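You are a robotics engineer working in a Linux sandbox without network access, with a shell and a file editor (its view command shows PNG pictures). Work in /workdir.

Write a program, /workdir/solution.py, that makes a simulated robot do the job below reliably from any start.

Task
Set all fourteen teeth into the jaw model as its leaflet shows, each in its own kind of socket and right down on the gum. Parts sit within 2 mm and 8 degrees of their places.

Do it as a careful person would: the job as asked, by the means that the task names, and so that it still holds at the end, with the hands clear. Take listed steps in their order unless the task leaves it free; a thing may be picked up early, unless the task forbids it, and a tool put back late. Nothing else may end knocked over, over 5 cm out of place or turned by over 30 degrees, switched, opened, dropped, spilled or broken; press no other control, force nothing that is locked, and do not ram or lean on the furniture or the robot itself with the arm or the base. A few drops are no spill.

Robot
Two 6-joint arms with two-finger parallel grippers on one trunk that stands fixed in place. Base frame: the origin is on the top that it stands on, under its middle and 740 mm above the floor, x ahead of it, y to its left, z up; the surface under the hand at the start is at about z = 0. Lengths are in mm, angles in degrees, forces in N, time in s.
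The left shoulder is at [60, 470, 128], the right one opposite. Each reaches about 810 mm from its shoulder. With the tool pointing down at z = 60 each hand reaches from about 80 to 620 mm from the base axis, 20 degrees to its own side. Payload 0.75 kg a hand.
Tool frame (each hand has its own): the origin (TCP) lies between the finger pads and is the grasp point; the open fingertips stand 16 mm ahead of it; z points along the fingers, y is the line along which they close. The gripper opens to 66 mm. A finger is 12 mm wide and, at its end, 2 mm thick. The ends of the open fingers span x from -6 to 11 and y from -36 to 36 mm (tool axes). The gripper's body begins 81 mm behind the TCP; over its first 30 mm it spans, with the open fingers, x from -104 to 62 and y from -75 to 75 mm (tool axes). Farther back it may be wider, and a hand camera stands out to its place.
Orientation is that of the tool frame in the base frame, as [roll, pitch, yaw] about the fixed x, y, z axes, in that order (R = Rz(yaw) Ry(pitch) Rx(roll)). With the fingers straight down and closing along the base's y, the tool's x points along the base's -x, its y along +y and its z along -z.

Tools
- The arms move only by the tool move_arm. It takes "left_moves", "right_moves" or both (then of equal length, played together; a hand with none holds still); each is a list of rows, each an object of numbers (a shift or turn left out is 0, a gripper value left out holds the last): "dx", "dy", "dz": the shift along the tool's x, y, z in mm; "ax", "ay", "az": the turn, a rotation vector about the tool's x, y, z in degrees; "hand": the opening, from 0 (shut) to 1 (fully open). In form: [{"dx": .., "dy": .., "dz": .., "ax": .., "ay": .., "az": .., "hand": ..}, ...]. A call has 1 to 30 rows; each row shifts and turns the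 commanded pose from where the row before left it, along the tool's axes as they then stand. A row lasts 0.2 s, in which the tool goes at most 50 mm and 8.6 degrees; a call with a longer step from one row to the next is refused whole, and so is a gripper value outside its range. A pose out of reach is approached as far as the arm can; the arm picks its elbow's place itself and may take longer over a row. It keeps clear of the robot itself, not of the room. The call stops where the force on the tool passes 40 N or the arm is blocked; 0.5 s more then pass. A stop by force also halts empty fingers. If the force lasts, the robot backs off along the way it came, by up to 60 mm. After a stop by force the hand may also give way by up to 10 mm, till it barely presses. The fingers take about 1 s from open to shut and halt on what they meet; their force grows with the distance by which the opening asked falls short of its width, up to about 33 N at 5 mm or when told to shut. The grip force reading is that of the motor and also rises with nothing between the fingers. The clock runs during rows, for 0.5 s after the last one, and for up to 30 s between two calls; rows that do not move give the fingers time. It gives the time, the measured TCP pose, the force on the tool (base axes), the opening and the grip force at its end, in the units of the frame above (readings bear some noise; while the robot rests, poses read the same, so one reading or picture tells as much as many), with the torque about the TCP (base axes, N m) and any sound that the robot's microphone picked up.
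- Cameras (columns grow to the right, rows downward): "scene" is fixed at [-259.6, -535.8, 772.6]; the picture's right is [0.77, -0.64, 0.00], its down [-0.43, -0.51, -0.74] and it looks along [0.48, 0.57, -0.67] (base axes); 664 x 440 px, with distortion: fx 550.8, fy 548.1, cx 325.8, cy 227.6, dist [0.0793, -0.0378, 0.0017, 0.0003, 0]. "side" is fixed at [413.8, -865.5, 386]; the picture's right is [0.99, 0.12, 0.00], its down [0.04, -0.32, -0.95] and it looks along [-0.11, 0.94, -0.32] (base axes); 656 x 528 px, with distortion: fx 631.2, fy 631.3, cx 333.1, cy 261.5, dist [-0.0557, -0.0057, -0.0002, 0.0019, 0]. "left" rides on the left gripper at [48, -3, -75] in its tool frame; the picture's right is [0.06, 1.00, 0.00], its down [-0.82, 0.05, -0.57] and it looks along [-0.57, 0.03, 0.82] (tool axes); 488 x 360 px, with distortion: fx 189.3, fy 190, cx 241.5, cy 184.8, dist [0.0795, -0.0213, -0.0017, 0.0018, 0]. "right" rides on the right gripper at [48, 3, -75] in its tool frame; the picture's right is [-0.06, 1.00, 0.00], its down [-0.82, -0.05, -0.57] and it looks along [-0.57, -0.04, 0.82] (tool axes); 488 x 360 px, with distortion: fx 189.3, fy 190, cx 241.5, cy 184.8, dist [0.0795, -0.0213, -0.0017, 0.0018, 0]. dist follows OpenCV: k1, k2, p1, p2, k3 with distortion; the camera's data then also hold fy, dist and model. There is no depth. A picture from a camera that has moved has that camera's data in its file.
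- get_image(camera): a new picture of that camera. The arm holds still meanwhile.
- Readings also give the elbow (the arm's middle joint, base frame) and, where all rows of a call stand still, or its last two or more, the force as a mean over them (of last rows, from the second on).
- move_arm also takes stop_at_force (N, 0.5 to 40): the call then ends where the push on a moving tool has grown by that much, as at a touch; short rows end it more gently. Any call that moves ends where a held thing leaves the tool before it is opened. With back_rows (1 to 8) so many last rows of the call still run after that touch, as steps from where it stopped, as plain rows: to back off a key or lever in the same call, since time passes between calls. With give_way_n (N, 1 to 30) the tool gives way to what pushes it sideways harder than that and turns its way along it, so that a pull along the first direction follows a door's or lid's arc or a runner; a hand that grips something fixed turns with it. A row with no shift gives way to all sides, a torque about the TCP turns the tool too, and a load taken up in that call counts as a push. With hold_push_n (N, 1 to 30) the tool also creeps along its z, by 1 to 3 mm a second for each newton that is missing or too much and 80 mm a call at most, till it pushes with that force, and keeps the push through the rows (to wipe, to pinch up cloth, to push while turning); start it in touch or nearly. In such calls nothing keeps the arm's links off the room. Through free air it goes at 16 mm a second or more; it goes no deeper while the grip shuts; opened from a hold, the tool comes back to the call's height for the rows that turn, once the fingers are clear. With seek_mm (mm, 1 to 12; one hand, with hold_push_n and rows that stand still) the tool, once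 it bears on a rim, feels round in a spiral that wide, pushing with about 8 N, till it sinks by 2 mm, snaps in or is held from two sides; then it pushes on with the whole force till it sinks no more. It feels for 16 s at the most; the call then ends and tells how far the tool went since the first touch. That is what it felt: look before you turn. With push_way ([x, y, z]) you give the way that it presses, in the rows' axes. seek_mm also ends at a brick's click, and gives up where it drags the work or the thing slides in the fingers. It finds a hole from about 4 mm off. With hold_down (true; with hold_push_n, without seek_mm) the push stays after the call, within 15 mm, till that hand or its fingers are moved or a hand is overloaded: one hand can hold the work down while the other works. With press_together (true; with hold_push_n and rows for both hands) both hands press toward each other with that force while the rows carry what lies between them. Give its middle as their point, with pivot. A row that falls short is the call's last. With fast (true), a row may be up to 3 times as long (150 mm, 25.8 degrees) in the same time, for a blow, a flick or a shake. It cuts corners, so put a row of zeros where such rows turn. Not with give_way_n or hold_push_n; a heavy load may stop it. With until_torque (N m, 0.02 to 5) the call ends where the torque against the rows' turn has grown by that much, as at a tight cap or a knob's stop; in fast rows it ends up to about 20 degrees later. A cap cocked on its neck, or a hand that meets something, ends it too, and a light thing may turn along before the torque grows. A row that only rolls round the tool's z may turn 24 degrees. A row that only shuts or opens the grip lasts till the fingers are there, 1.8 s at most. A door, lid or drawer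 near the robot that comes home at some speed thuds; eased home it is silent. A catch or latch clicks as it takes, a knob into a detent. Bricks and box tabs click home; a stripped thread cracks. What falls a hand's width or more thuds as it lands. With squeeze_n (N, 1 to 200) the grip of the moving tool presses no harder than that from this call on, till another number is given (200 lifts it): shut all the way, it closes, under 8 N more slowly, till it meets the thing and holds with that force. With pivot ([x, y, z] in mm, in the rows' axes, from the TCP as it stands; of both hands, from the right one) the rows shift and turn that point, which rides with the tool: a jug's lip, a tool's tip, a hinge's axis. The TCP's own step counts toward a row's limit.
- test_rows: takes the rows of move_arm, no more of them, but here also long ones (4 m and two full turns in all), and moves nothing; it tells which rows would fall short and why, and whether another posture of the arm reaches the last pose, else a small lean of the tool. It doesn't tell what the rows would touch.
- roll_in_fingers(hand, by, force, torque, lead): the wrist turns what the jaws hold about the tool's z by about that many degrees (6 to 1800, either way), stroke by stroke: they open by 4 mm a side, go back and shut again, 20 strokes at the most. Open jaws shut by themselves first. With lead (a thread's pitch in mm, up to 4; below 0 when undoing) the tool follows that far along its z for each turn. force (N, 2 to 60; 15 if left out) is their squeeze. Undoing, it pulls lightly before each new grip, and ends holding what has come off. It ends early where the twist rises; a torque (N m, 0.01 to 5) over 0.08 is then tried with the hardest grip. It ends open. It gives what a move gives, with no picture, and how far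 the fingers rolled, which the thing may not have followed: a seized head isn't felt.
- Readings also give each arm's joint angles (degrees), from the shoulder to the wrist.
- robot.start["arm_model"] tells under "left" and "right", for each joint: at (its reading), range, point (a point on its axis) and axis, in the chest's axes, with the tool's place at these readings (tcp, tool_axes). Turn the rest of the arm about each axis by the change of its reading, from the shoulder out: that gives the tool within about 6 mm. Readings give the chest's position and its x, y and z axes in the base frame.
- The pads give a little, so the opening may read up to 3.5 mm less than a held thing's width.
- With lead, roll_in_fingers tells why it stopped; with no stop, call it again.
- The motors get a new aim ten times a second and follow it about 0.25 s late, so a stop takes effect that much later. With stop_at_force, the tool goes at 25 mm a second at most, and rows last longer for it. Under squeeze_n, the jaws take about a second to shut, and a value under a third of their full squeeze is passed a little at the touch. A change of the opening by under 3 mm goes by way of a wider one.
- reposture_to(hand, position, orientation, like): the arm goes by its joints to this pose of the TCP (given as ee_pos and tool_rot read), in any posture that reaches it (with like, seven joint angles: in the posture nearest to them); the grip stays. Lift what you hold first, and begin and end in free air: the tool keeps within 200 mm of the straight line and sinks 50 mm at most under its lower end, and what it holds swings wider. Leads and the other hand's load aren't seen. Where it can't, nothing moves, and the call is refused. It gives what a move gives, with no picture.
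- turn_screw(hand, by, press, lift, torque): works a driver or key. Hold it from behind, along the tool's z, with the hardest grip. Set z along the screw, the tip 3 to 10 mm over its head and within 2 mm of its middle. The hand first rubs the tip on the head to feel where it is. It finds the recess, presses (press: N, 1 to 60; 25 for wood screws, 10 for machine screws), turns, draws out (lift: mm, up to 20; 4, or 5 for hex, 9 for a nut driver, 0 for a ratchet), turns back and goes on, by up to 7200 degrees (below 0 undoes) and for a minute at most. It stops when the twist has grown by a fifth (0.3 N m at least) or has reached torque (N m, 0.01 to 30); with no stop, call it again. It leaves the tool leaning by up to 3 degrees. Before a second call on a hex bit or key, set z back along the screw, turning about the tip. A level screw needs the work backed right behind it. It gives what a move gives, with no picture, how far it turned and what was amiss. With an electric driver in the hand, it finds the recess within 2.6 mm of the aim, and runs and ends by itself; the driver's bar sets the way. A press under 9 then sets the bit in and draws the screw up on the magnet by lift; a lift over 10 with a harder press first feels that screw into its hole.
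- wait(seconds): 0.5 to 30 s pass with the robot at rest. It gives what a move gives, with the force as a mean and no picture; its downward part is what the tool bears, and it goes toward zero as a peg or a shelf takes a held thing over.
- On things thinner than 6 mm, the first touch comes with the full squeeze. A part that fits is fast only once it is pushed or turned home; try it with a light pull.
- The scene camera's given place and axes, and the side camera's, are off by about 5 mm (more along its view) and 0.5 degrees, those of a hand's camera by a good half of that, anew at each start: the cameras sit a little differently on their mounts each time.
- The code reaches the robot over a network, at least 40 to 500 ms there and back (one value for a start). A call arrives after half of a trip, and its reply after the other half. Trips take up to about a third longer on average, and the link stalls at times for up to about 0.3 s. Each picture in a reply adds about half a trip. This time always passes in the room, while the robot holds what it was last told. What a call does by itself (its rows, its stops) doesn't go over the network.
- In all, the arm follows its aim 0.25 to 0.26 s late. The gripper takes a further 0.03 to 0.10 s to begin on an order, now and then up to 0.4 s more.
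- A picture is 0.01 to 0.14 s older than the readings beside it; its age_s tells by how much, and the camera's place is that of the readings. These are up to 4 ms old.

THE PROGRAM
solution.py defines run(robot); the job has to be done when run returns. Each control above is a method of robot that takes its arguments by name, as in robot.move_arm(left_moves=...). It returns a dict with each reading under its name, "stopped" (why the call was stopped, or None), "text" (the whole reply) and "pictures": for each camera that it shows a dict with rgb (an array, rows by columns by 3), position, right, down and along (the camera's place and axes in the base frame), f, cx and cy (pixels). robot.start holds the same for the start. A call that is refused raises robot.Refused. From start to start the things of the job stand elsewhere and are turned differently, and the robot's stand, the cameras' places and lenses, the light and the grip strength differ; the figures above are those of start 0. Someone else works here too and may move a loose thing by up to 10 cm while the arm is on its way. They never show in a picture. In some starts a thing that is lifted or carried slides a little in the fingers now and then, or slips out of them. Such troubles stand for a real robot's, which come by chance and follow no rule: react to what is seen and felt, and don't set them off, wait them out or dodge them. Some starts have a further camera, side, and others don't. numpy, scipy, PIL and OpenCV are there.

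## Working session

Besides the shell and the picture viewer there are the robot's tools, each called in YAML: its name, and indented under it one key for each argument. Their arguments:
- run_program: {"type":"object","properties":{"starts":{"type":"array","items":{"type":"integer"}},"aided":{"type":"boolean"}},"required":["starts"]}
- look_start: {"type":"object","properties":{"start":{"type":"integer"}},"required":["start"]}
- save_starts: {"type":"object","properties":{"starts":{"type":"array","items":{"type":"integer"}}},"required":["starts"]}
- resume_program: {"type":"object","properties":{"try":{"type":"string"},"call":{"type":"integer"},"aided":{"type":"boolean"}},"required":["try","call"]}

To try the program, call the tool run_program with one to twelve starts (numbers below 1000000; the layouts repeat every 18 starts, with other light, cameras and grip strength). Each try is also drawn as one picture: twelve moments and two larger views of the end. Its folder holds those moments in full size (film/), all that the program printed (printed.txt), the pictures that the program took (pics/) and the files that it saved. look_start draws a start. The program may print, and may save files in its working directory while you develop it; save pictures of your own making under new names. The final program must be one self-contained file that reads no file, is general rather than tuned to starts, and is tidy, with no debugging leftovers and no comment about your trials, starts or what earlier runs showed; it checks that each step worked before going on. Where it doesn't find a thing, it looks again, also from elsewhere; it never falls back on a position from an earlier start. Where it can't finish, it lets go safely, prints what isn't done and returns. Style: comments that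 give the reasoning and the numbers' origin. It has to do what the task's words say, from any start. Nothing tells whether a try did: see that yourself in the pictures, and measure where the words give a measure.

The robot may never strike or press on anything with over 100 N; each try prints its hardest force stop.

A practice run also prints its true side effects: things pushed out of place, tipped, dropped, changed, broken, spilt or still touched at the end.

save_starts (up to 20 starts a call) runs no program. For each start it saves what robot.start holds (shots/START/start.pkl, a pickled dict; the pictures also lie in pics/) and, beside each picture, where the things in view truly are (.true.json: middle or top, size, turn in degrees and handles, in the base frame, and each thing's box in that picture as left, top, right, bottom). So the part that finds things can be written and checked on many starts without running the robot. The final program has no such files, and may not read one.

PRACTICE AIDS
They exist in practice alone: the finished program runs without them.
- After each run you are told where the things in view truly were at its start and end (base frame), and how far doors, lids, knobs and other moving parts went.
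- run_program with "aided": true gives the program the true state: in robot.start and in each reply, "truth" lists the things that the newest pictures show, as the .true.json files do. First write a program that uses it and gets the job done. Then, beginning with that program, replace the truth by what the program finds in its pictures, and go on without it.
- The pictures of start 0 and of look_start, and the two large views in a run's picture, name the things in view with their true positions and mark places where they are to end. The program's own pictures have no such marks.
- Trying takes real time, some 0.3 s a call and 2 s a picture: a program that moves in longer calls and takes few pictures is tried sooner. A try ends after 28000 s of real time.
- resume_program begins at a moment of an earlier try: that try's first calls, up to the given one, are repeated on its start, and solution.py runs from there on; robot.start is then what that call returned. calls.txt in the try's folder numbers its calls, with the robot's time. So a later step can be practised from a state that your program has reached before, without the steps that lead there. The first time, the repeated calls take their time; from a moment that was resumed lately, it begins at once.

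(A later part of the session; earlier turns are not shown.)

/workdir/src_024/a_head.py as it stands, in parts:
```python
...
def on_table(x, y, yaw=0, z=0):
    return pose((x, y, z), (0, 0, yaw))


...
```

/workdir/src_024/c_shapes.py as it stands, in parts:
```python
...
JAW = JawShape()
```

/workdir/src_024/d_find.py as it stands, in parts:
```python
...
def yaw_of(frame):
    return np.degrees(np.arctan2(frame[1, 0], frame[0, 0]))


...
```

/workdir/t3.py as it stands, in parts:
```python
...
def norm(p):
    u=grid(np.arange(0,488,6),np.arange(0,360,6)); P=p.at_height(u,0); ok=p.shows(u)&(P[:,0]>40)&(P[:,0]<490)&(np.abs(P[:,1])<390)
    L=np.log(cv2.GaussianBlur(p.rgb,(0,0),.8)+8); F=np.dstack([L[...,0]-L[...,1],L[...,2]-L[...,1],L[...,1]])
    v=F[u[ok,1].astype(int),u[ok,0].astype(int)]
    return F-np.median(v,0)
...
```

run_program:
  starts: [2028,2029,2030,2031,2032,2033,2034,2037,2040,2043,2044,2045]

```text
start 2028: the program ran to its end; ended at 1020 s after 553 calls; force stops 0; side effects: none; picture: runs/024_start2028/film.png
truly, at the start (base frame, mm): jaw model base middle [266.0, 31.0, 19.0], turned -89.0 degrees; incisor tooth middle [441.0, -253.0, 23.0], turned -57.0 degrees; incisor tooth middle [230.0, -112.0, 8.0], turned 31.0 degrees; canine tooth middle [444.0, 188.0, 25.0], turned -63.0 degrees; premolar tooth middle [416.0, 367.0, 21.0], turned -138.0 degrees; premolar tooth middle [94.0, 18.0, 21.0], turned -64.0 degrees; molar tooth middle [281.0, 368.0, 21.0], turned 85.0 degrees; molar tooth middle [455.0, 267.0, 21.0], turned 79.0 degrees; incisor tooth middle [279.0, 176.0, 23.0], turned -101.0 degrees; incisor tooth middle [93.0, 279.0, 23.0], turned 134.0 degrees; canine tooth middle [139.0, -109.0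, 25.0], turned -98.0 degrees; premolar tooth middle [200.0, -280.0, 21.0], turned -14.0 degrees; premolar tooth middle [225.0, 182.0, 21.0], turned -179.0 degrees; molar tooth middle [449.0, 19.0, 21.0], turned 124.0 degrees; molar tooth middle [29.0, 137.0, 21.0], turned -79.0 degrees; lens holder middle [428.0, -480.0, 5.0], turned -89.0 degrees
truly, at the end (base frame, mm): jaw model base middle [266.0, 31.0, 19.0], turned -89.0 degrees; incisor tooth middle [203.0, 21.0, 42.0], turned 101.0 degrees; incisor tooth middle [210.0, 4.0, 42.0], turned 121.0 degrees; canine tooth middle [221.0, 71.0, 44.0], turned 45.0 degrees; premolar tooth middle [239.0, -23.0, 40.0], turned 149.0 degrees; premolar tooth middle [256.0, 95.0, 40.0], turned 23.0 degrees; molar tooth middle [284.0, -40.0, 40.0], turned 168.0 degrees; molar tooth middle [282.0, 103.0, 40.0], turned -167.0 degrees; incisor tooth middle [203.0, 39.0, 42.0], turned -100.0 degrees; incisor tooth middle [209.0, 55.0, 42.0], turned 62.0 degrees; canine tooth middle [222.0, -10.0, 44.0], turned 137.0 degrees; premolar tooth middle [259.0, -32.0, 40.0], turned 160.0 degrees; premolar tooth middle [237.0, 84.0, 40.0], turned 33.0 degrees; molar tooth middle [316.0, -44.0, 40.0], turned 178.0 degrees; molar tooth middle [314.0, 108.0, 40.0], turned 4.0 degrees; cooling fan middle [245.0, -355.0, 30.0], turned 0.0 degrees
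Trying again: the molar is not where it was seen.
Trying again: the molar at [447.  16.  24.] is gone.
14 of 14 teeth are set.

start 2029: the program ran to its end; ended at 812 s after 432 calls; force stops 0; side effects: none; picture: runs/024_start2029/film.png
truly, at the start (base frame, mm): jaw model base middle [304.0, 5.0, 19.0], turned -87.0 degrees; incisor tooth middle [418.0, -274.0, 23.0], turned 57.0 degrees; incisor tooth middle [165.0, -47.0, 23.0], turned 112.0 degrees; canine tooth middle [443.0, 28.0, 25.0], turned -90.0 degrees; premolar tooth middle [442.0, 152.0, 21.0], turned 165.0 degrees; premolar tooth middle [474.0, -22.0, 21.0], turned -108.0 degrees; molar tooth middle [146.0, 116.0, 21.0], turned -173.0 degrees; molar tooth middle [57.0, 105.0, 21.0], turned -115.0 degrees; incisor tooth middle [182.0, -211.0, 23.0], turned 8.0 degrees; incisor tooth middle [441.0, 85.0, 23.0], turned -164.0 degrees; canine tooth middle [123.0, -27.0, 25.0], turned 136.0 degrees; premolar tooth middle [146.0, -256.0, 21.0], turned 104.0 degrees; premolar tooth middle [346.0, 304.0, 21.0], turned 131.0 degrees; molar tooth middle [104.0, -156.0, 21.0], turned -100.0 degrees; molar tooth middle [153.0, 52.0, 21.0], turned 64.0 degrees; tooth rack middle [310.0, -190.0, 11.0], turned -90.0 degrees
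truly, at the end (base frame, mm): jaw model base middle [304.0, 5.0, 19.0], turned -87.0 degrees; incisor tooth middle [242.0, -7.0, 42.0], turned -77.0 degrees; incisor tooth middle [249.0, -23.0, 42.0], turned -57.0 degrees; canine tooth middle [261.0, -38.0, 44.0], turned -41.0 degrees; premolar tooth middle [292.0, 68.0, 40.0], turned -154.0 degrees; premolar tooth middle [299.0, -59.0, 40.0], turned -19.0 degrees; molar tooth middle [349.0, 83.0, 40.0], turned 6.0 degrees; molar tooth middle [318.0, 77.0, 40.0], turned -165.0 degrees; incisor tooth middle [241.0, 10.0, 42.0], turned -98.0 degrees; incisor tooth middle [246.0, 28.0, 42.0], turned 64.0 degrees; canine tooth middle [258.0, 43.0, 44.0], turned 48.0 degrees; premolar tooth middle [279.0, -50.0, 40.0], turned -30.0 degrees; premolar tooth middle [274.0, 58.0, 40.0], turned -145.0 degrees; molar tooth middle [324.0, -65.0, 40.0], turned -10.0 degrees; molar tooth middle [356.0, -69.0, 40.0], turned 180.0 degrees; cooling fan middle [245.0, -405.0, 30.0], turned 0.0 degrees
14 of 14 teeth are set.

start 2030: the program ran to its end; ended at 743 s after 432 calls; force stops 0; side effects: none; picture: runs/024_start2030/film.png
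truly, at the start (base frame, mm): jaw model base middle [170.0, 60.0, 19.0], turned -80.0 degrees; incisor tooth middle [363.0, 7.0, 23.0], turned -84.0 degrees; incisor tooth middle [416.0, 41.0, 23.0], turned 23.0 degrees; canine tooth middle [335.0, 122.0, 25.0], turned -11.0 degrees; premolar tooth middle [505.0, 372.0, 21.0], turned 172.0 degrees; premolar tooth middle [454.0, 108.0, 21.0], turned -5.0 degrees; molar tooth middle [384.0, 367.0, 21.0], turned -29.0 degrees; molar tooth middle [215.0, 395.0, 21.0], turned 17.0 degrees; incisor tooth middle [192.0, -202.0, 23.0], turned -110.0 degrees; incisor tooth middle [445.0, -12.0, 23.0], turned 172.0 degrees; canine tooth middle [363.0, -46.0, 25.0], turned -43.0 degrees; premolar tooth middle [307.0, 55.0, 21.0], turned -172.0 degrees; premolar tooth middle [351.0, 187.0, 21.0], turned -159.0 degrees; molar tooth middle [341.0, -254.0, 21.0], turned 47.0 degrees; molar tooth middle [507.0, 291.0, 21.0], turned 95.0 degrees; tooth rack middle [310.0, -140.0, 11.0], turned -90.0 degrees
truly, at the end (base frame, mm): jaw model base middle [170.0, 60.0, 19.0], turned -80.0 degrees; incisor tooth middle [109.0, 75.0, 42.0], turned 71.0 degrees; incisor tooth middle [106.0, 58.0, 42.0], turned 91.0 degrees; canine tooth middle [118.0, 92.0, 44.0], turned 55.0 degrees; premolar tooth middle [132.0, 108.0, 40.0], turned -138.0 degrees; premolar tooth middle [173.0, -4.0, 40.0], turned 168.0 degrees; molar tooth middle [173.0, 134.0, 40.0], turned 23.0 degrees; molar tooth middle [231.0, -5.0, 40.0], turned -172.0 degrees; incisor tooth middle [109.0, 41.0, 42.0], turned 111.0 degrees; incisor tooth middle [118.0, 25.0, 42.0], turned -49.0 degrees; canine tooth middle [133.0, 12.0, 44.0], turned -34.0 degrees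; premolar tooth middle [149.0, 121.0, 40.0], turned 33.0 degrees; premolar tooth middle [152.0, 2.0, 40.0], turned 159.0 degrees; molar tooth middle [199.0, -7.0, 40.0], turned 177.0 degrees; molar tooth middle [204.0, 143.0, 40.0], turned 13.0 degrees; cooling fan middle [245.0, -355.0, 30.0], turned 0.0 degrees
14 of 14 teeth are set.

start 2031: the program ran to its end; ended at 833 s after 436 calls; force stops 0; side effects: none; picture: runs/024_start2031/film.png
truly, at the start (base frame, mm): jaw model base middle [303.0, 10.0, 19.0], turned -90.0 degrees; incisor tooth middle [376.0, -302.0, 23.0], turned -109.0 degrees; incisor tooth middle [320.0, -259.0, 23.0], turned -126.0 degrees; canine tooth middle [117.0, -11.0, 25.0], turned -66.0 degrees; premolar tooth middle [340.0, 335.0, 21.0], turned 74.0 degrees; premolar tooth middle [450.0, 220.0, 21.0], turned -104.0 degrees; molar tooth middle [172.0, -66.0, 21.0], turned 76.0 degrees; molar tooth middle [89.0, 285.0, 21.0], turned 71.0 degrees; incisor tooth middle [457.0, -84.0, 23.0], turned -99.0 degrees; incisor tooth middle [466.0, 318.0, 23.0], turned -122.0 degrees; canine tooth middle [479.0, -2.0, 25.0], turned -117.0 degrees; premolar tooth middle [513.0, -230.0, 21.0], turned -112.0 degrees; premolar tooth middle [500.0, 271.0, 21.0], turned -180.0 degrees; molar tooth middle [154.0, -273.0, 21.0], turned -127.0 degrees; molar tooth middle [144.0, 243.0, 21.0], turned -31.0 degrees; tooth rack middle [310.0, 210.0, 11.0], turned -90.0 degrees
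truly, at the end (base frame, mm): jaw model base middle [303.0, 10.0, 19.0], turned -90.0 degrees; incisor tooth middle [240.0, 2.0, 42.0], turned 100.0 degrees; incisor tooth middle [246.0, -15.0, 42.0], turned -60.0 degrees; canine tooth middle [258.0, -30.0, 44.0], turned 134.0 degrees; premolar tooth middle [275.0, 64.0, 40.0], turned -148.0 degrees; premolar tooth middle [294.0, -53.0, 40.0], turned -22.0 degrees; molar tooth middle [351.0, -65.0, 40.0], turned -3.0 degrees; molar tooth middle [351.0, 86.0, 40.0], turned 3.0 degrees; incisor tooth middle [240.0, 19.0, 42.0], turned -101.0 degrees; incisor tooth middle [246.0, 36.0, 42.0], turned -120.0 degrees; canine tooth middle [258.0, 51.0, 44.0], turned -135.0 degrees; premolar tooth middle [294.0, 74.0, 40.0], turned -158.0 degrees; premolar tooth middle [275.0, -43.0, 40.0], turned 149.0 degrees; molar tooth middle [320.0, -61.0, 40.0], turned -13.0 degrees; molar tooth middle [320.0, 82.0, 40.0], turned -166.0 degrees; cooling fan middle [245.0, -405.0, 30.0], turned 0.0 degrees
14 of 14 teeth are set.

start 2032: the program ran to its end; ended at 1020 s after 600 calls; force stops 0; side effects: none; picture: runs/024_start2032/film.png
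truly, at the start (base frame, mm): jaw model base middle [291.0, -4.0, 19.0], turned 172.0 degrees; incisor tooth middle [87.0, -164.0, 23.0], turned 64.0 degrees; incisor tooth middle [179.0, -147.0, 23.0], turned 86.0 degrees; canine tooth middle [90.0, -120.0, 25.0], turned -100.0 degrees; premolar tooth middle [452.0, 86.0, 21.0], turned 106.0 degrees; premolar tooth middle [334.0, 362.0, 21.0], turned -175.0 degrees; molar tooth middle [260.0, 145.0, 21.0], turned 55.0 degrees; molar tooth middle [450.0, 31.0, 21.0], turned 26.0 degrees; incisor tooth middle [184.0, -228.0, 23.0], turned 15.0 degrees; incisor tooth middle [356.0, 338.0, 7.0], turned -65.0 degrees; canine tooth middle [452.0, -310.0, 25.0], turned 5.0 degrees; premolar tooth middle [474.0, -242.0, 21.0], turned 65.0 degrees; premolar tooth middle [100.0, 42.0, 21.0], turned -14.0 degrees; molar tooth middle [273.0, -286.0, 21.0], turned 144.0 degrees; molar tooth middle [448.0, 133.0, 21.0], turned 101.0 degrees; tooth rack middle [302.0, 234.0, 11.0], turned -90.0 degrees
truly, at the end (base frame, mm): jaw model base middle [222.0, 17.0, 19.0], turned 152.0 degrees; incisor tooth middle [259.0, 69.0, 42.0], turned 142.0 degrees; incisor tooth middle [226.0, 80.0, 42.0], turned -178.0 degrees; canine tooth middle [279.0, 39.0, 44.0], turned 106.0 degrees; premolar tooth middle [283.0, 17.0, 40.0], turned 94.0 degrees; premolar tooth middle [188.0, 67.0, 40.0], turned 31.0 degrees; molar tooth middle [151.0, 35.0, 40.0], turned 49.0 degrees; molar tooth middle [267.0, -60.0, 40.0], turned -115.0 degrees; incisor tooth middle [271.0, 56.0, 42.0], turned 122.0 degrees; incisor tooth middle [243.0, 78.0, 42.0], turned -17.0 degrees; canine tooth middle [206.0, 76.0, 44.0], turned 18.0 degrees; premolar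 tooth middle [282.0, -4.0, 40.0], turned -96.0 degrees; premolar tooth middle [170.0, 55.0, 40.0], turned -140.0 degrees; molar tooth middle [132.0, 10.0, 40.0], turned 59.0 degrees; molar tooth middle [278.0, -31.0, 40.0], turned 75.0 degrees; cooling fan middle [245.0, -405.0, 30.0], turned 0.0 degrees
Trying again: the sightings of the jaw do not agree.
Trying again: the incisor at [382.   0.   6.] is unclear.
14 of 14 teeth are set.

start 2033: the program ran to its end; ended at 780 s after 445 calls; force stops 0; side effects: none; picture: runs/024_start2033/film.png
truly, at the start (base frame, mm): jaw model base middle [261.0, -7.0, 19.0], turned -91.0 degrees; incisor tooth middle [388.0, -6.0, 23.0], turned 86.0 degrees; incisor tooth middle [335.0, -283.0, 23.0], turned 35.0 degrees; canine tooth middle [69.0, -137.0, 25.0], turned -45.0 degrees; premolar tooth middle [79.0, -34.0, 21.0], turned 159.0 degrees; premolar tooth middle [348.0, 294.0, 21.0], turned -16.0 degrees; molar tooth middle [327.0, 132.0, 21.0], turned -87.0 degrees; molar tooth middle [412.0, 52.0, 21.0], turned 157.0 degrees; incisor tooth middle [119.0, -283.0, 23.0], turned 46.0 degrees; incisor tooth middle [306.0, 347.0, 23.0], turned 71.0 degrees; canine tooth middle [122.0, -149.0, 25.0], turned -17.0 degrees; premolar tooth middle [99.0, -220.0, 21.0], turned -54.0 degrees; premolar tooth middle [98.0, 216.0, 21.0], turned 87.0 degrees; molar tooth middle [414.0, -193.0, 21.0], turned 52.0 degrees; molar tooth middle [110.0, 57.0, 21.0], turned -170.0 degrees; tooth rack middle [303.0, 234.0, 11.0], turned -93.0 degrees
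truly, at the end (base frame, mm): jaw model base middle [261.0, -7.0, 19.0], turned -91.0 degrees; incisor tooth middle [205.0, 19.0, 42.0], turned -121.0 degrees; incisor tooth middle [197.0, -15.0, 42.0], turned -81.0 degrees; canine tooth middle [217.0, 35.0, 44.0], turned -137.0 degrees; premolar tooth middle [254.0, 57.0, 40.0], turned 21.0 degrees; premolar tooth middle [234.0, 47.0, 40.0], turned -149.0 degrees; molar tooth middle [279.0, 64.0, 40.0], turned 12.0 degrees; molar tooth middle [311.0, 68.0, 40.0], turned -178.0 degrees; incisor tooth middle [203.0, -31.0, 42.0], turned -62.0 degrees; incisor tooth middle [198.0, 3.0, 42.0], turned -102.0 degrees; canine tooth middle [215.0, -47.0, 44.0], turned 134.0 degrees; premolar tooth middle [251.0, -71.0, 40.0], turned -24.0 degrees; premolar tooth middle [231.0, -60.0, 40.0], turned -33.0 degrees; molar tooth middle [276.0, -79.0, 40.0], turned 167.0 degrees; molar tooth middle [308.0, -84.0, 40.0], turned 176.0 degrees; cooling fan middle [195.0, -405.0, 30.0], turned 0.0 degrees
14 of 14 teeth are set.

start 2034: the program ran to its end; ended at 948 s after 492 calls; force stops 0; side effects: none; picture: runs/024_start2034/film.png
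truly, at the start (base frame, mm): jaw model base middle [352.0, -56.0, 19.0], turned -2.0 degrees; incisor tooth middle [275.0, -385.0, 23.0], turned -174.0 degrees; incisor tooth middle [183.0, -78.0, 23.0], turned 70.0 degrees; canine tooth middle [131.0, 108.0, 25.0], turned -34.0 degrees; premolar tooth middle [88.0, 68.0, 21.0], turned 91.0 degrees; premolar tooth middle [454.0, 171.0, 21.0], turned -8.0 degrees; molar tooth middle [117.0, 251.0, 21.0], turned 151.0 degrees; molar tooth middle [306.0, 72.0, 21.0], turned 98.0 degrees; incisor tooth middle [166.0, -168.0, 23.0], turned -110.0 degrees; incisor tooth middle [207.0, 311.0, 23.0], turned 108.0 degrees; canine tooth middle [437.0, 70.0, 25.0], turned 80.0 degrees; premolar tooth middle [376.0, -322.0, 21.0], turned -95.0 degrees; premolar tooth middle [476.0, 218.0, 21.0], turned -44.0 degrees; molar tooth middle [108.0, 17.0, 21.0], turned -162.0 degrees; molar tooth middle [418.0, 260.0, 21.0], turned -162.0 degrees; driver module middle [355.0, -455.0, 21.0], turned 0.0 degrees
truly, at the end (base frame, mm): jaw model base middle [352.0, -56.0, 19.0], turned -2.0 degrees; incisor tooth middle [376.0, -113.0, 42.0], turned 28.0 degrees; incisor tooth middle [359.0, -119.0, 42.0], turned -171.0 degrees; canine tooth middle [310.0, -99.0, 44.0], turned -48.0 degrees; premolar tooth middle [415.0, -67.0, 40.0], turned 66.0 degrees; premolar tooth middle [289.0, -62.0, 40.0], turned 109.0 degrees; molar tooth middle [282.0, -36.0, 40.0], turned -79.0 degrees; molar tooth middle [430.0, -10.0, 40.0], turned 85.0 degrees; incisor tooth middle [325.0, -111.0, 42.0], turned 148.0 degrees; incisor tooth middle [341.0, -118.0, 42.0], turned 167.0 degrees; canine tooth middle [392.0, -102.0, 44.0], turned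 44.0 degrees; premolar tooth middle [405.0, -85.0, 40.0], turned -124.0 degrees; premolar tooth middle [298.0, -82.0, 40.0], turned -60.0 degrees; molar tooth middle [425.0, -41.0, 40.0], turned 76.0 degrees; molar tooth middle [278.0, -5.0, 40.0], turned 90.0 degrees; cooling fan middle [245.0, -455.0, 30.0], turned 0.0 degrees
Trying again: the molar is not where it was seen.
Trying again: the molar at [305.  72.  25.] is gone.
14 of 14 teeth are set.

start 2037: the program ran to its end; ended at 910 s after 478 calls; force stops 0; side effects: none; picture: runs/024_start2037/film.png
truly, at the start (base frame, mm): jaw model base middle [303.0, 10.0, 19.0], turned -90.0 degrees; incisor tooth middle [120.0, -175.0, 23.0], turned 158.0 degrees; incisor tooth middle [446.0, 14.0, 23.0], turned 20.0 degrees; canine tooth middle [255.0, -296.0, 25.0], turned -125.0 degrees; premolar tooth middle [441.0, 205.0, 21.0], turned 153.0 degrees; premolar tooth middle [107.0, 80.0, 21.0], turned -138.0 degrees; molar tooth middle [128.0, -72.0, 21.0], turned -75.0 degrees; molar tooth middle [232.0, 127.0, 13.0], turned -164.0 degrees; incisor tooth middle [446.0, -188.0, 23.0], turned -177.0 degrees; incisor tooth middle [427.0, 103.0, 23.0], turned 115.0 degrees; canine tooth middle [442.0, -50.0, 25.0], turned -126.0 degrees; premolar tooth middle [197.0, -275.0, 21.0], turned 108.0 degrees; premolar tooth middle [314.0, 358.0, 21.0], turned 137.0 degrees; molar tooth middle [311.0, -303.0, 21.0], turned 99.0 degrees; molar tooth middle [122.0, 333.0, 21.0], turned 174.0 degrees; tooth rack middle [310.0, 210.0, 11.0], turned -90.0 degrees
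truly, at the end (base frame, mm): jaw model base middle [303.0, 10.0, 19.0], turned -90.0 degrees; incisor tooth middle [240.0, 19.0, 42.0], turned 80.0 degrees; incisor tooth middle [246.0, 35.0, 42.0], turned 61.0 degrees; canine tooth middle [258.0, -31.0, 44.0], turned -44.0 degrees; premolar tooth middle [295.0, -54.0, 40.0], turned 158.0 degrees; premolar tooth middle [294.0, 74.0, 40.0], turned -158.0 degrees; molar tooth middle [319.0, 82.0, 40.0], turned -167.0 degrees; molar tooth middle [351.0, 86.0, 40.0], turned 2.0 degrees; incisor tooth middle [246.0, -15.0, 42.0], turned 120.0 degrees; incisor tooth middle [240.0, 1.0, 42.0], turned -79.0 degrees; canine tooth middle [258.0, 51.0, 44.0], turned -135.0 degrees; premolar tooth middle [275.0, -44.0, 40.0], turned 146.0 degrees; premolar tooth middle [275.0, 64.0, 40.0], turned -147.0 degrees; molar tooth middle [351.0, -65.0, 40.0], turned 177.0 degrees; molar tooth middle [320.0, -61.0, 40.0], turned -13.0 degrees; cooling fan middle [245.0, -405.0, 30.0], turned 0.0 degrees
14 of 14 teeth are set.

start 2040: the program ran to its end; ended at 804 s after 466 calls; force stops 0; side effects: none; picture: runs/024_start2040/film.png
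truly, at the start (base frame, mm): jaw model base middle [321.0, 10.0, 19.0], turned -91.0 degrees; incisor tooth middle [249.0, -295.0, 23.0], turned -62.0 degrees; incisor tooth middle [301.0, -320.0, 23.0], turned 55.0 degrees; canine tooth middle [458.0, 90.0, 25.0], turned -2.0 degrees; premolar tooth middle [124.0, -6.0, 21.0], turned -102.0 degrees; premolar tooth middle [182.0, 3.0, 21.0], turned -86.0 degrees; molar tooth middle [480.0, 282.0, 21.0], turned -59.0 degrees; molar tooth middle [286.0, 370.0, 21.0], turned -171.0 degrees; incisor tooth middle [296.0, -122.0, 23.0], turned 75.0 degrees; incisor tooth middle [485.0, 24.0, 23.0], turned 61.0 degrees; canine tooth middle [166.0, -191.0, 25.0], turned -140.0 degrees; premolar tooth middle [170.0, -54.0, 21.0], turned 11.0 degrees; molar tooth middle [154.0, -107.0, 21.0], turned -124.0 degrees; molar tooth middle [468.0, 144.0, 21.0], turned 37.0 degrees; tooth rack middle [310.0, -190.0, 11.0], turned -90.0 degrees; jaw leaflet middle [616.0, 21.0, 133.0], turned -88.0 degrees
truly, at the end (base frame, mm): jaw model base middle [321.0, 10.0, 19.0], turned -91.0 degrees; incisor tooth middle [264.0, -14.0, 42.0], turned -61.0 degrees; incisor tooth middle [258.0, 20.0, 42.0], turned 77.0 degrees; canine tooth middle [277.0, 52.0, 44.0], turned 43.0 degrees; premolar tooth middle [314.0, 74.0, 40.0], turned 21.0 degrees; premolar tooth middle [311.0, -53.0, 40.0], turned 157.0 degrees; molar tooth middle [371.0, 84.0, 40.0], turned 2.0 degrees; molar tooth middle [340.0, 81.0, 40.0], turned -168.0 degrees; incisor tooth middle [258.0, 3.0, 42.0], turned -81.0 degrees; incisor tooth middle [265.0, 37.0, 42.0], turned 59.0 degrees; canine tooth middle [275.0, -29.0, 44.0], turned 135.0 degrees; premolar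 tooth middle [292.0, -43.0, 40.0], turned -31.0 degrees; premolar tooth middle [294.0, 64.0, 40.0], turned -149.0 degrees; molar tooth middle [368.0, -67.0, 40.0], turned 176.0 degrees; molar tooth middle [336.0, -62.0, 40.0], turned -14.0 degrees; cooling fan middle [245.0, -405.0, 30.0], turned 0.0 degrees
14 of 14 teeth are set.

start 2043: the program ran to its end; ended at 784 s after 435 calls; force stops 0; side effects: none; picture: runs/024_start2043/film.png
truly, at the start (base frame, mm): jaw model base middle [303.0, 22.0, 19.0], turned -90.0 degrees; incisor tooth middle [172.0, 19.0, 23.0], turned -64.0 degrees; incisor tooth middle [462.0, -275.0, 23.0], turned 54.0 degrees; canine tooth middle [265.0, -328.0, 25.0], turned -108.0 degrees; premolar tooth middle [148.0, 147.0, 21.0], turned 115.0 degrees; premolar tooth middle [441.0, -43.0, 21.0], turned -120.0 degrees; molar tooth middle [433.0, 78.0, 21.0], turned -152.0 degrees; molar tooth middle [151.0, -35.0, 21.0], turned -164.0 degrees; incisor tooth middle [274.0, -283.0, 23.0], turned 64.0 degrees; incisor tooth middle [458.0, 198.0, 23.0], turned -76.0 degrees; canine tooth middle [442.0, 9.0, 25.0], turned 147.0 degrees; premolar tooth middle [109.0, -187.0, 21.0], turned 98.0 degrees; premolar tooth middle [276.0, 324.0, 21.0], turned 77.0 degrees; molar tooth middle [445.0, -123.0, 21.0], turned 163.0 degrees; tooth rack middle [310.0, -190.0, 11.0], turned -90.0 degrees; tooth rack middle [310.0, 210.0, 11.0], turned -90.0 degrees
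truly, at the end (base frame, mm): jaw model base middle [303.0, 22.0, 19.0], turned -90.0 degrees; incisor tooth middle [246.0, 47.0, 42.0], turned -120.0 degrees; incisor tooth middle [240.0, 30.0, 42.0], turned -101.0 degrees; canine tooth middle [258.0, -19.0, 44.0], turned -45.0 degrees; premolar tooth middle [275.0, 76.0, 40.0], turned 32.0 degrees; premolar tooth middle [294.0, 85.0, 40.0], turned -158.0 degrees; molar tooth middle [320.0, -50.0, 40.0], turned 167.0 degrees; molar tooth middle [320.0, 93.0, 40.0], turned -168.0 degrees; incisor tooth middle [240.0, 13.0, 42.0], turned -80.0 degrees; incisor tooth middle [246.0, -4.0, 42.0], turned 120.0 degrees; canine tooth middle [258.0, 63.0, 44.0], turned -137.0 degrees; premolar tooth middle [294.0, -42.0, 40.0], turned 157.0 degrees; premolar tooth middle [275.0, -32.0, 40.0], turned -31.0 degrees; molar tooth middle [351.0, -54.0, 40.0], turned 177.0 degrees; molar tooth middle [351.0, 97.0, 40.0], turned 3.0 degrees; cooling fan middle [245.0, -405.0, 30.0], turned 0.0 degrees
14 of 14 teeth are set.

start 2044: the program ran to its end; ended at 1101 s after 510 calls; force stops 0; side effects: none; picture: runs/024_start2044/film.png
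truly, at the start (base frame, mm): jaw model base middle [305.0, 16.0, 19.0], turned -96.0 degrees; incisor tooth middle [460.0, -40.0, 7.0], turned 99.0 degrees; incisor tooth middle [166.0, -247.0, 23.0], turned -73.0 degrees; canine tooth middle [268.0, -285.0, 25.0], turned -8.0 degrees; premolar tooth middle [282.0, 339.0, 21.0], turned -34.0 degrees; premolar tooth middle [442.0, 345.0, 21.0], turned 71.0 degrees; molar tooth middle [452.0, 218.0, 21.0], turned 113.0 degrees; molar tooth middle [336.0, 341.0, 21.0], turned 44.0 degrees; incisor tooth middle [164.0, 107.0, 23.0], turned -124.0 degrees; incisor tooth middle [447.0, 268.0, 23.0], turned 74.0 degrees; canine tooth middle [123.0, -22.0, 25.0], turned 47.0 degrees; premolar tooth middle [102.0, -200.0, 21.0], turned 44.0 degrees; premolar tooth middle [467.0, 148.0, 21.0], turned 41.0 degrees; molar tooth middle [451.0, -94.0, 13.0], turned -159.0 degrees; molar tooth middle [463.0, 40.0, 21.0], turned 12.0 degrees; tooth rack middle [310.0, 210.0, 11.0], turned -90.0 degrees
truly, at the end (base frame, mm): jaw model base middle [305.0, 16.0, 19.0], turned -96.0 degrees; incisor tooth middle [243.0, 31.0, 42.0], turned -106.0 degrees; incisor tooth middle [242.0, 14.0, 42.0], turned 95.0 degrees; canine tooth middle [256.0, -20.0, 44.0], turned -51.0 degrees; premolar tooth middle [282.0, 73.0, 40.0], turned -154.0 degrees; premolar tooth middle [272.0, -34.0, 40.0], turned 142.0 degrees; molar tooth middle [361.0, 87.0, 40.0], turned 177.0 degrees; molar tooth middle [329.0, 86.0, 40.0], turned -173.0 degrees; incisor tooth middle [246.0, -4.0, 42.0], turned 114.0 degrees; incisor tooth middle [251.0, 47.0, 42.0], turned 55.0 degrees; canine tooth middle [264.0, 62.0, 44.0], turned -142.0 degrees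; premolar tooth middle [290.0, -46.0, 40.0], turned -27.0 degrees; premolar tooth middle [303.0, 81.0, 40.0], turned 17.0 degrees; molar tooth middle [315.0, -56.0, 40.0], turned 162.0 degrees; molar tooth middle [346.0, -64.0, 40.0], turned -8.0 degrees; cooling fan middle [245.0, -405.0, 30.0], turned 0.0 degrees
14 of 14 teeth are set.

start 2045: the program ran to its end; ended at 858 s after 440 calls; force stops 0; side effects: none; picture: runs/024_start2045/film.png
truly, at the start (base frame, mm): jaw model base middle [273.0, 4.0, 19.0], turned -88.0 degrees; incisor tooth middle [145.0, -112.0, 23.0], turned -101.0 degrees; incisor tooth middle [114.0, -31.0, 23.0], turned -63.0 degrees; canine tooth middle [457.0, -144.0, 25.0], turned 39.0 degrees; premolar tooth middle [211.0, 345.0, 21.0], turned 178.0 degrees; premolar tooth middle [582.0, 240.0, 21.0], turned -22.0 degrees; molar tooth middle [433.0, -29.0, 21.0], turned 157.0 degrees; molar tooth middle [67.0, 127.0, 21.0], turned -152.0 degrees; incisor tooth middle [281.0, -276.0, 23.0], turned -41.0 degrees; incisor tooth middle [172.0, 148.0, 23.0], turned 81.0 degrees; canine tooth middle [477.0, 43.0, 25.0], turned 152.0 degrees; premolar tooth middle [232.0, -307.0, 21.0], turned 62.0 degrees; premolar tooth middle [451.0, 131.0, 21.0], turned -21.0 degrees; molar tooth middle [171.0, -279.0, 21.0], turned -69.0 degrees; molar tooth middle [379.0, 337.0, 21.0], turned -55.0 degrees; tooth rack middle [310.0, 210.0, 11.0], turned -90.0 degrees
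truly, at the end (base frame, mm): jaw model base middle [273.0, 4.0, 19.0], turned -88.0 degrees; incisor tooth middle [217.0, -23.0, 42.0], turned -58.0 degrees; incisor tooth middle [215.0, 28.0, 42.0], turned -118.0 degrees; canine tooth middle [229.0, -38.0, 44.0], turned -42.0 degrees; premolar tooth middle [243.0, 57.0, 40.0], turned 35.0 degrees; premolar tooth middle [262.0, 68.0, 40.0], turned 25.0 degrees; molar tooth middle [324.0, -69.0, 40.0], turned 179.0 degrees; molar tooth middle [318.0, 82.0, 40.0], turned -175.0 degrees; incisor tooth middle [209.0, 11.0, 42.0], turned -99.0 degrees; incisor tooth middle [210.0, -7.0, 42.0], turned 103.0 degrees; canine tooth middle [226.0, 43.0, 44.0], turned -132.0 degrees; premolar tooth middle [247.0, -50.0, 40.0], turned -30.0 degrees; premolar tooth middle [267.0, -59.0, 40.0], turned -19.0 degrees; molar tooth middle [292.0, -66.0, 40.0], turned -11.0 degrees; molar tooth middle [287.0, 76.0, 40.0], turned 15.0 degrees; cooling fan middle [245.0, -405.0, 30.0], turned 0.0 degrees
Trying again: the premolar seems to have shifted in the fingers.
14 of 14 teeth are set.
```

```bash
cd /workdir; ls runs/024_start2032 runs/024_start2032/film; grep -rl "truly" runs/024_start2032 | head
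```

```text
runs/024_start2032:
calls.txt
film
film.png
pics
printed.txt
solution.py

runs/024_start2032/film:
00_0s.png
01_38s.png
02_81s.png
03_119s.png
04_182s.png
05_258s.png
06_323s.png
07_447s.png
08_615s.png
09_761s.png
10_894s.png
11_1020s.png
```

View /workdir/runs/024_start2032/film.png

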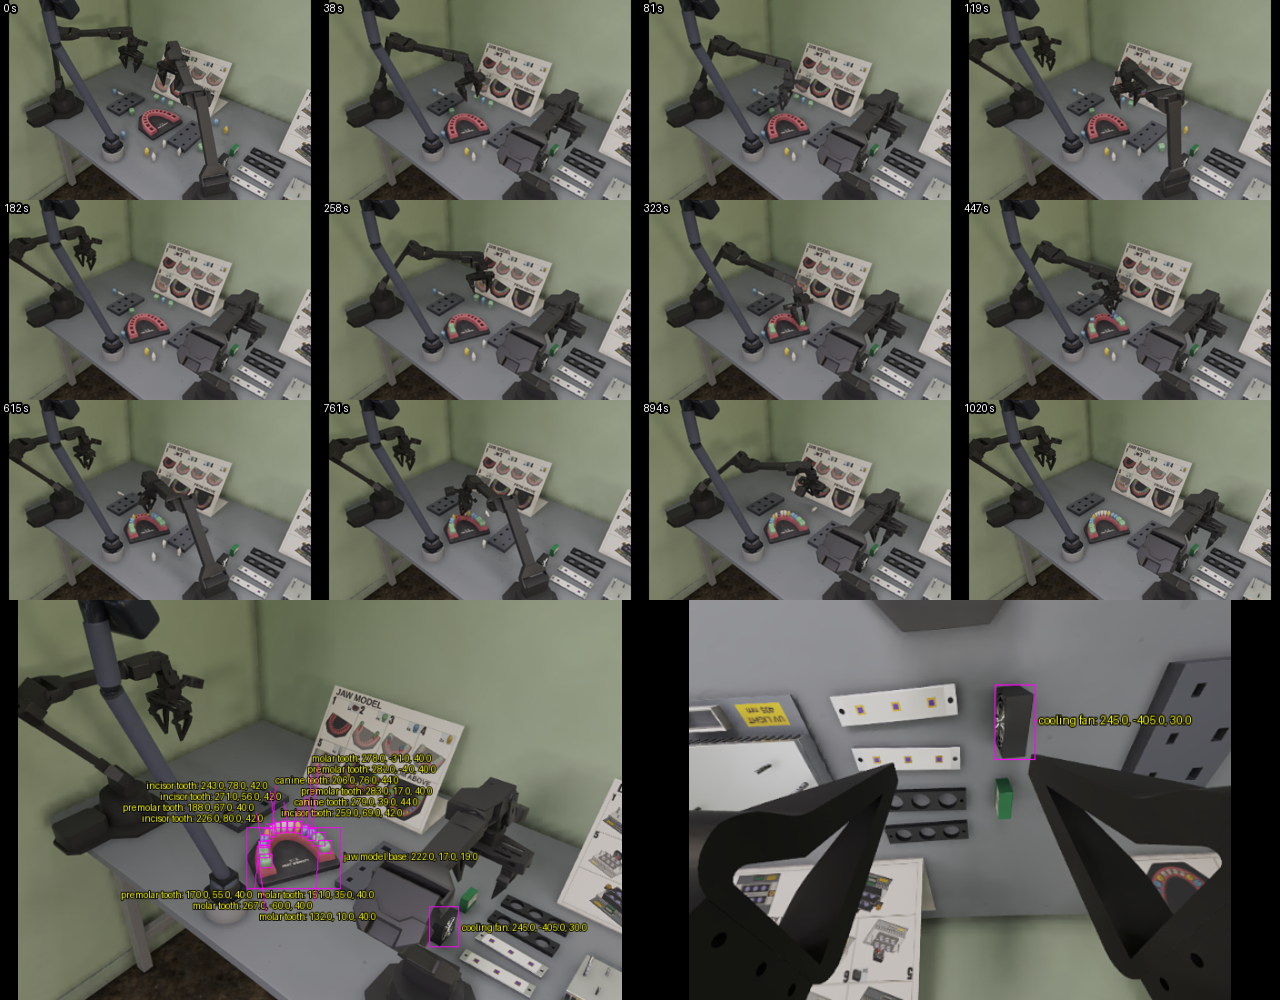

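```bash
cd /workdir && cat > check_end.py <<'EOF'
import sys, numpy as np, final_024 as S
Z={'i':42,'c':44,'p':40,'m':40}
ORDER='iicppmmiicppmm'
for line in open(sys.argv[1]):
    if not line.strip(): continue
    name,*rest=line.split('|'); jx,jy,jt=map(float,rest[0].split())
    T=np.array([[float(v) for v in r.split()] for r in rest[1].split(',')])
    # the reported middle of the jaw lies about 2 mm from the model's origin
    jaw=S.on_table(jx,jy,jt)@S.on_table(0,2,0)
    used=set(); d=[];a=[];dz=[]
    for k,(x,y,z,t) in zip(ORDER,T):
        c=[(np.linalg.norm((jaw@s)[:2,3]-[x,y]),n,S.yaw_of(jaw@s)) for n,(kind,s) in enumerate(S.JAW.sockets) if kind.name[0]==k]
        e,n,yaw=min(c); used.add(n); d.append(e); a.append(abs((t-yaw+90)%180-90)); dz.append(z-Z[k])
    print(name,'sockets',len(used),'max xy %.1f mm'%max(d),'max turn %.1f'%max(a),'dz',min(dz),max(dz))
EOF
cat > ends_024.txt <<'EOF'
2028|266 31 -89|203 21 42 101,210 4 42 121,221 71 44 45,239 -23 40 149,256 95 40 23,284 -40 40 168,282 103 40 -167,203 39 42 -100,209 55 42 62,222 -10 44 137,259 -32 40 160,237 84 40 33,316 -44 40 178,314 108 40 4
2029|304 5 -87|242 -7 42 -77,249 -23 42 -57,261 -38 44 -41,292 68 40 -154,299 -59 40 -19,349 83 40 6,318 77 40 -165,241 10 42 -98,246 28 42 64,258 43 44 48,279 -50 40 -30,274 58 40 -145,324 -65 40 -10,356 -69 40 180
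2030|170 60 -80|109 75 42 71,106 58 42 91,118 92 44 55,132 108 40 -138,173 -4 40 168,173 134 40 23,231 -5 40 -172,109 41 42 111,118 25 42 -49,133 12 44 -34,149 121 40 33,152 2 40 159,199 -7 40 177,204 143 40 13
2031|303 10 -90|240 2 42 100,246 -15 42 -60,258 -30 44 134,275 64 40 -148,294 -53 40 -22,351 -65 40 -3,351 86 40 3,240 19 42 -101,246 36 42 -120,258 51 44 -135,294 74 40 -158,275 -43 40 149,320 -61 40 -13,320 82 40 -166
2032|222 17 152|259 69 42 142,226 80 42 -178,279 39 44 106,283 17 40 94,188 67 40 31,151 35 40 49,267 -60 40 -115,271 56 42 122,243 78 42 -17,206 76 44 18,282 -4 40 -96,170 55 40 -140,132 10 40 59,278 -31 40 75
2033|261 -7 -91|205 19 42 -121,197 -15 42 -81,217 35 44 -137,254 57 40 21,234 47 40 -149,279 64 40 12,311 68 40 -178,203 -31 42 -62,198 3 42 -102,215 -47 44 134,251 -71 40 -24,231 -60 40 -33,276 -79 40 167,308 -84 40 176
2034|352 -56 -2|376 -113 42 28,359 -119 42 -171,310 -99 44 -48,415 -67 40 66,289 -62 40 109,282 -36 40 -79,430 -10 40 85,325 -111 42 148,341 -118 42 167,392 -102 44 44,405 -85 40 -124,298 -82 40 -60,425 -41 40 76,278 -5 40 90
2037|303 10 -90|240 19 42 80,246 35 42 61,258 -31 44 -44,295 -54 40 158,294 74 40 -158,319 82 40 -167,351 86 40 2,246 -15 42 120,240 1 42 -79,258 51 44 -135,275 -44 40 146,275 64 40 -147,351 -65 40 177,320 -61 40 -13
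2040|321 10 -91|264 -14 42 -61,258 20 42 77,277 52 44 43,314 74 40 21,311 -53 40 157,371 84 40 2,340 81 40 -168,258 3 42 -81,265 37 42 59,275 -29 44 135,292 -43 40 -31,294 64 40 -149,368 -67 40 176,336 -62 40 -14
2043|303 22 -90|246 47 42 -120,240 30 42 -101,258 -19 44 -45,275 76 40 32,294 85 40 -158,320 -50 40 167,320 93 40 -168,240 13 42 -80,246 -4 42 120,258 63 44 -137,294 -42 40 157,275 -32 40 -31,351 -54 40 177,351 97 40 3
2044|305 16 -96|243 31 42 -106,242 14 42 95,256 -20 44 -51,282 73 40 -154,272 -34 40 142,361 87 40 177,329 86 40 -173,246 -4 42 114,251 47 42 55,264 62 44 -142,290 -46 40 -27,303 81 40 17,315 -56 40 162,346 -64 40 -8
2045|273 4 -88|217 -23 42 -58,215 28 42 -118,229 -38 44 -42,243 57 40 35,262 68 40 25,324 -69 40 179,318 82 40 -175,209 11 42 -99,210 -7 42 103,226 43 44 -132,247 -50 40 -30,267 -59 40 -19,292 -66 40 -11,287 76 40 15
EOF
python check_end.py ends_024.txt
```

```text
2028 sockets 14 max xy 0.9 mm max turn 1.0 dz 0.0 0.0
2029 sockets 14 max xy 1.0 mm max turn 1.1 dz 0.0 0.0
2030 sockets 14 max xy 1.6 mm max turn 1.7 dz 0.0 0.0
2031 sockets 14 max xy 1.1 mm max turn 1.5 dz 0.0 0.0
2032 sockets 14 max xy 1.8 mm max turn 0.9 dz 0.0 0.0
2033 sockets 14 max xy 1.1 mm max turn 1.0 dz 0.0 0.0
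2034 sockets 14 max xy 1.0 mm max turn 1.0 dz 0.0 0.0
2037 sockets 14 max xy 1.2 mm max turn 2.1 dz 0.0 0.0
2040 sockets 14 max xy 1.0 mm max turn 1.9 dz 0.0 0.0
2043 sockets 14 max xy 1.1 mm max turn 1.6 dz 0.0 0.0
2044 sockets 14 max xy 1.1 mm max turn 1.0 dz 0.0 0.0
2045 sockets 14 max xy 1.1 mm max turn 1.4 dz 0.0 0.0
```

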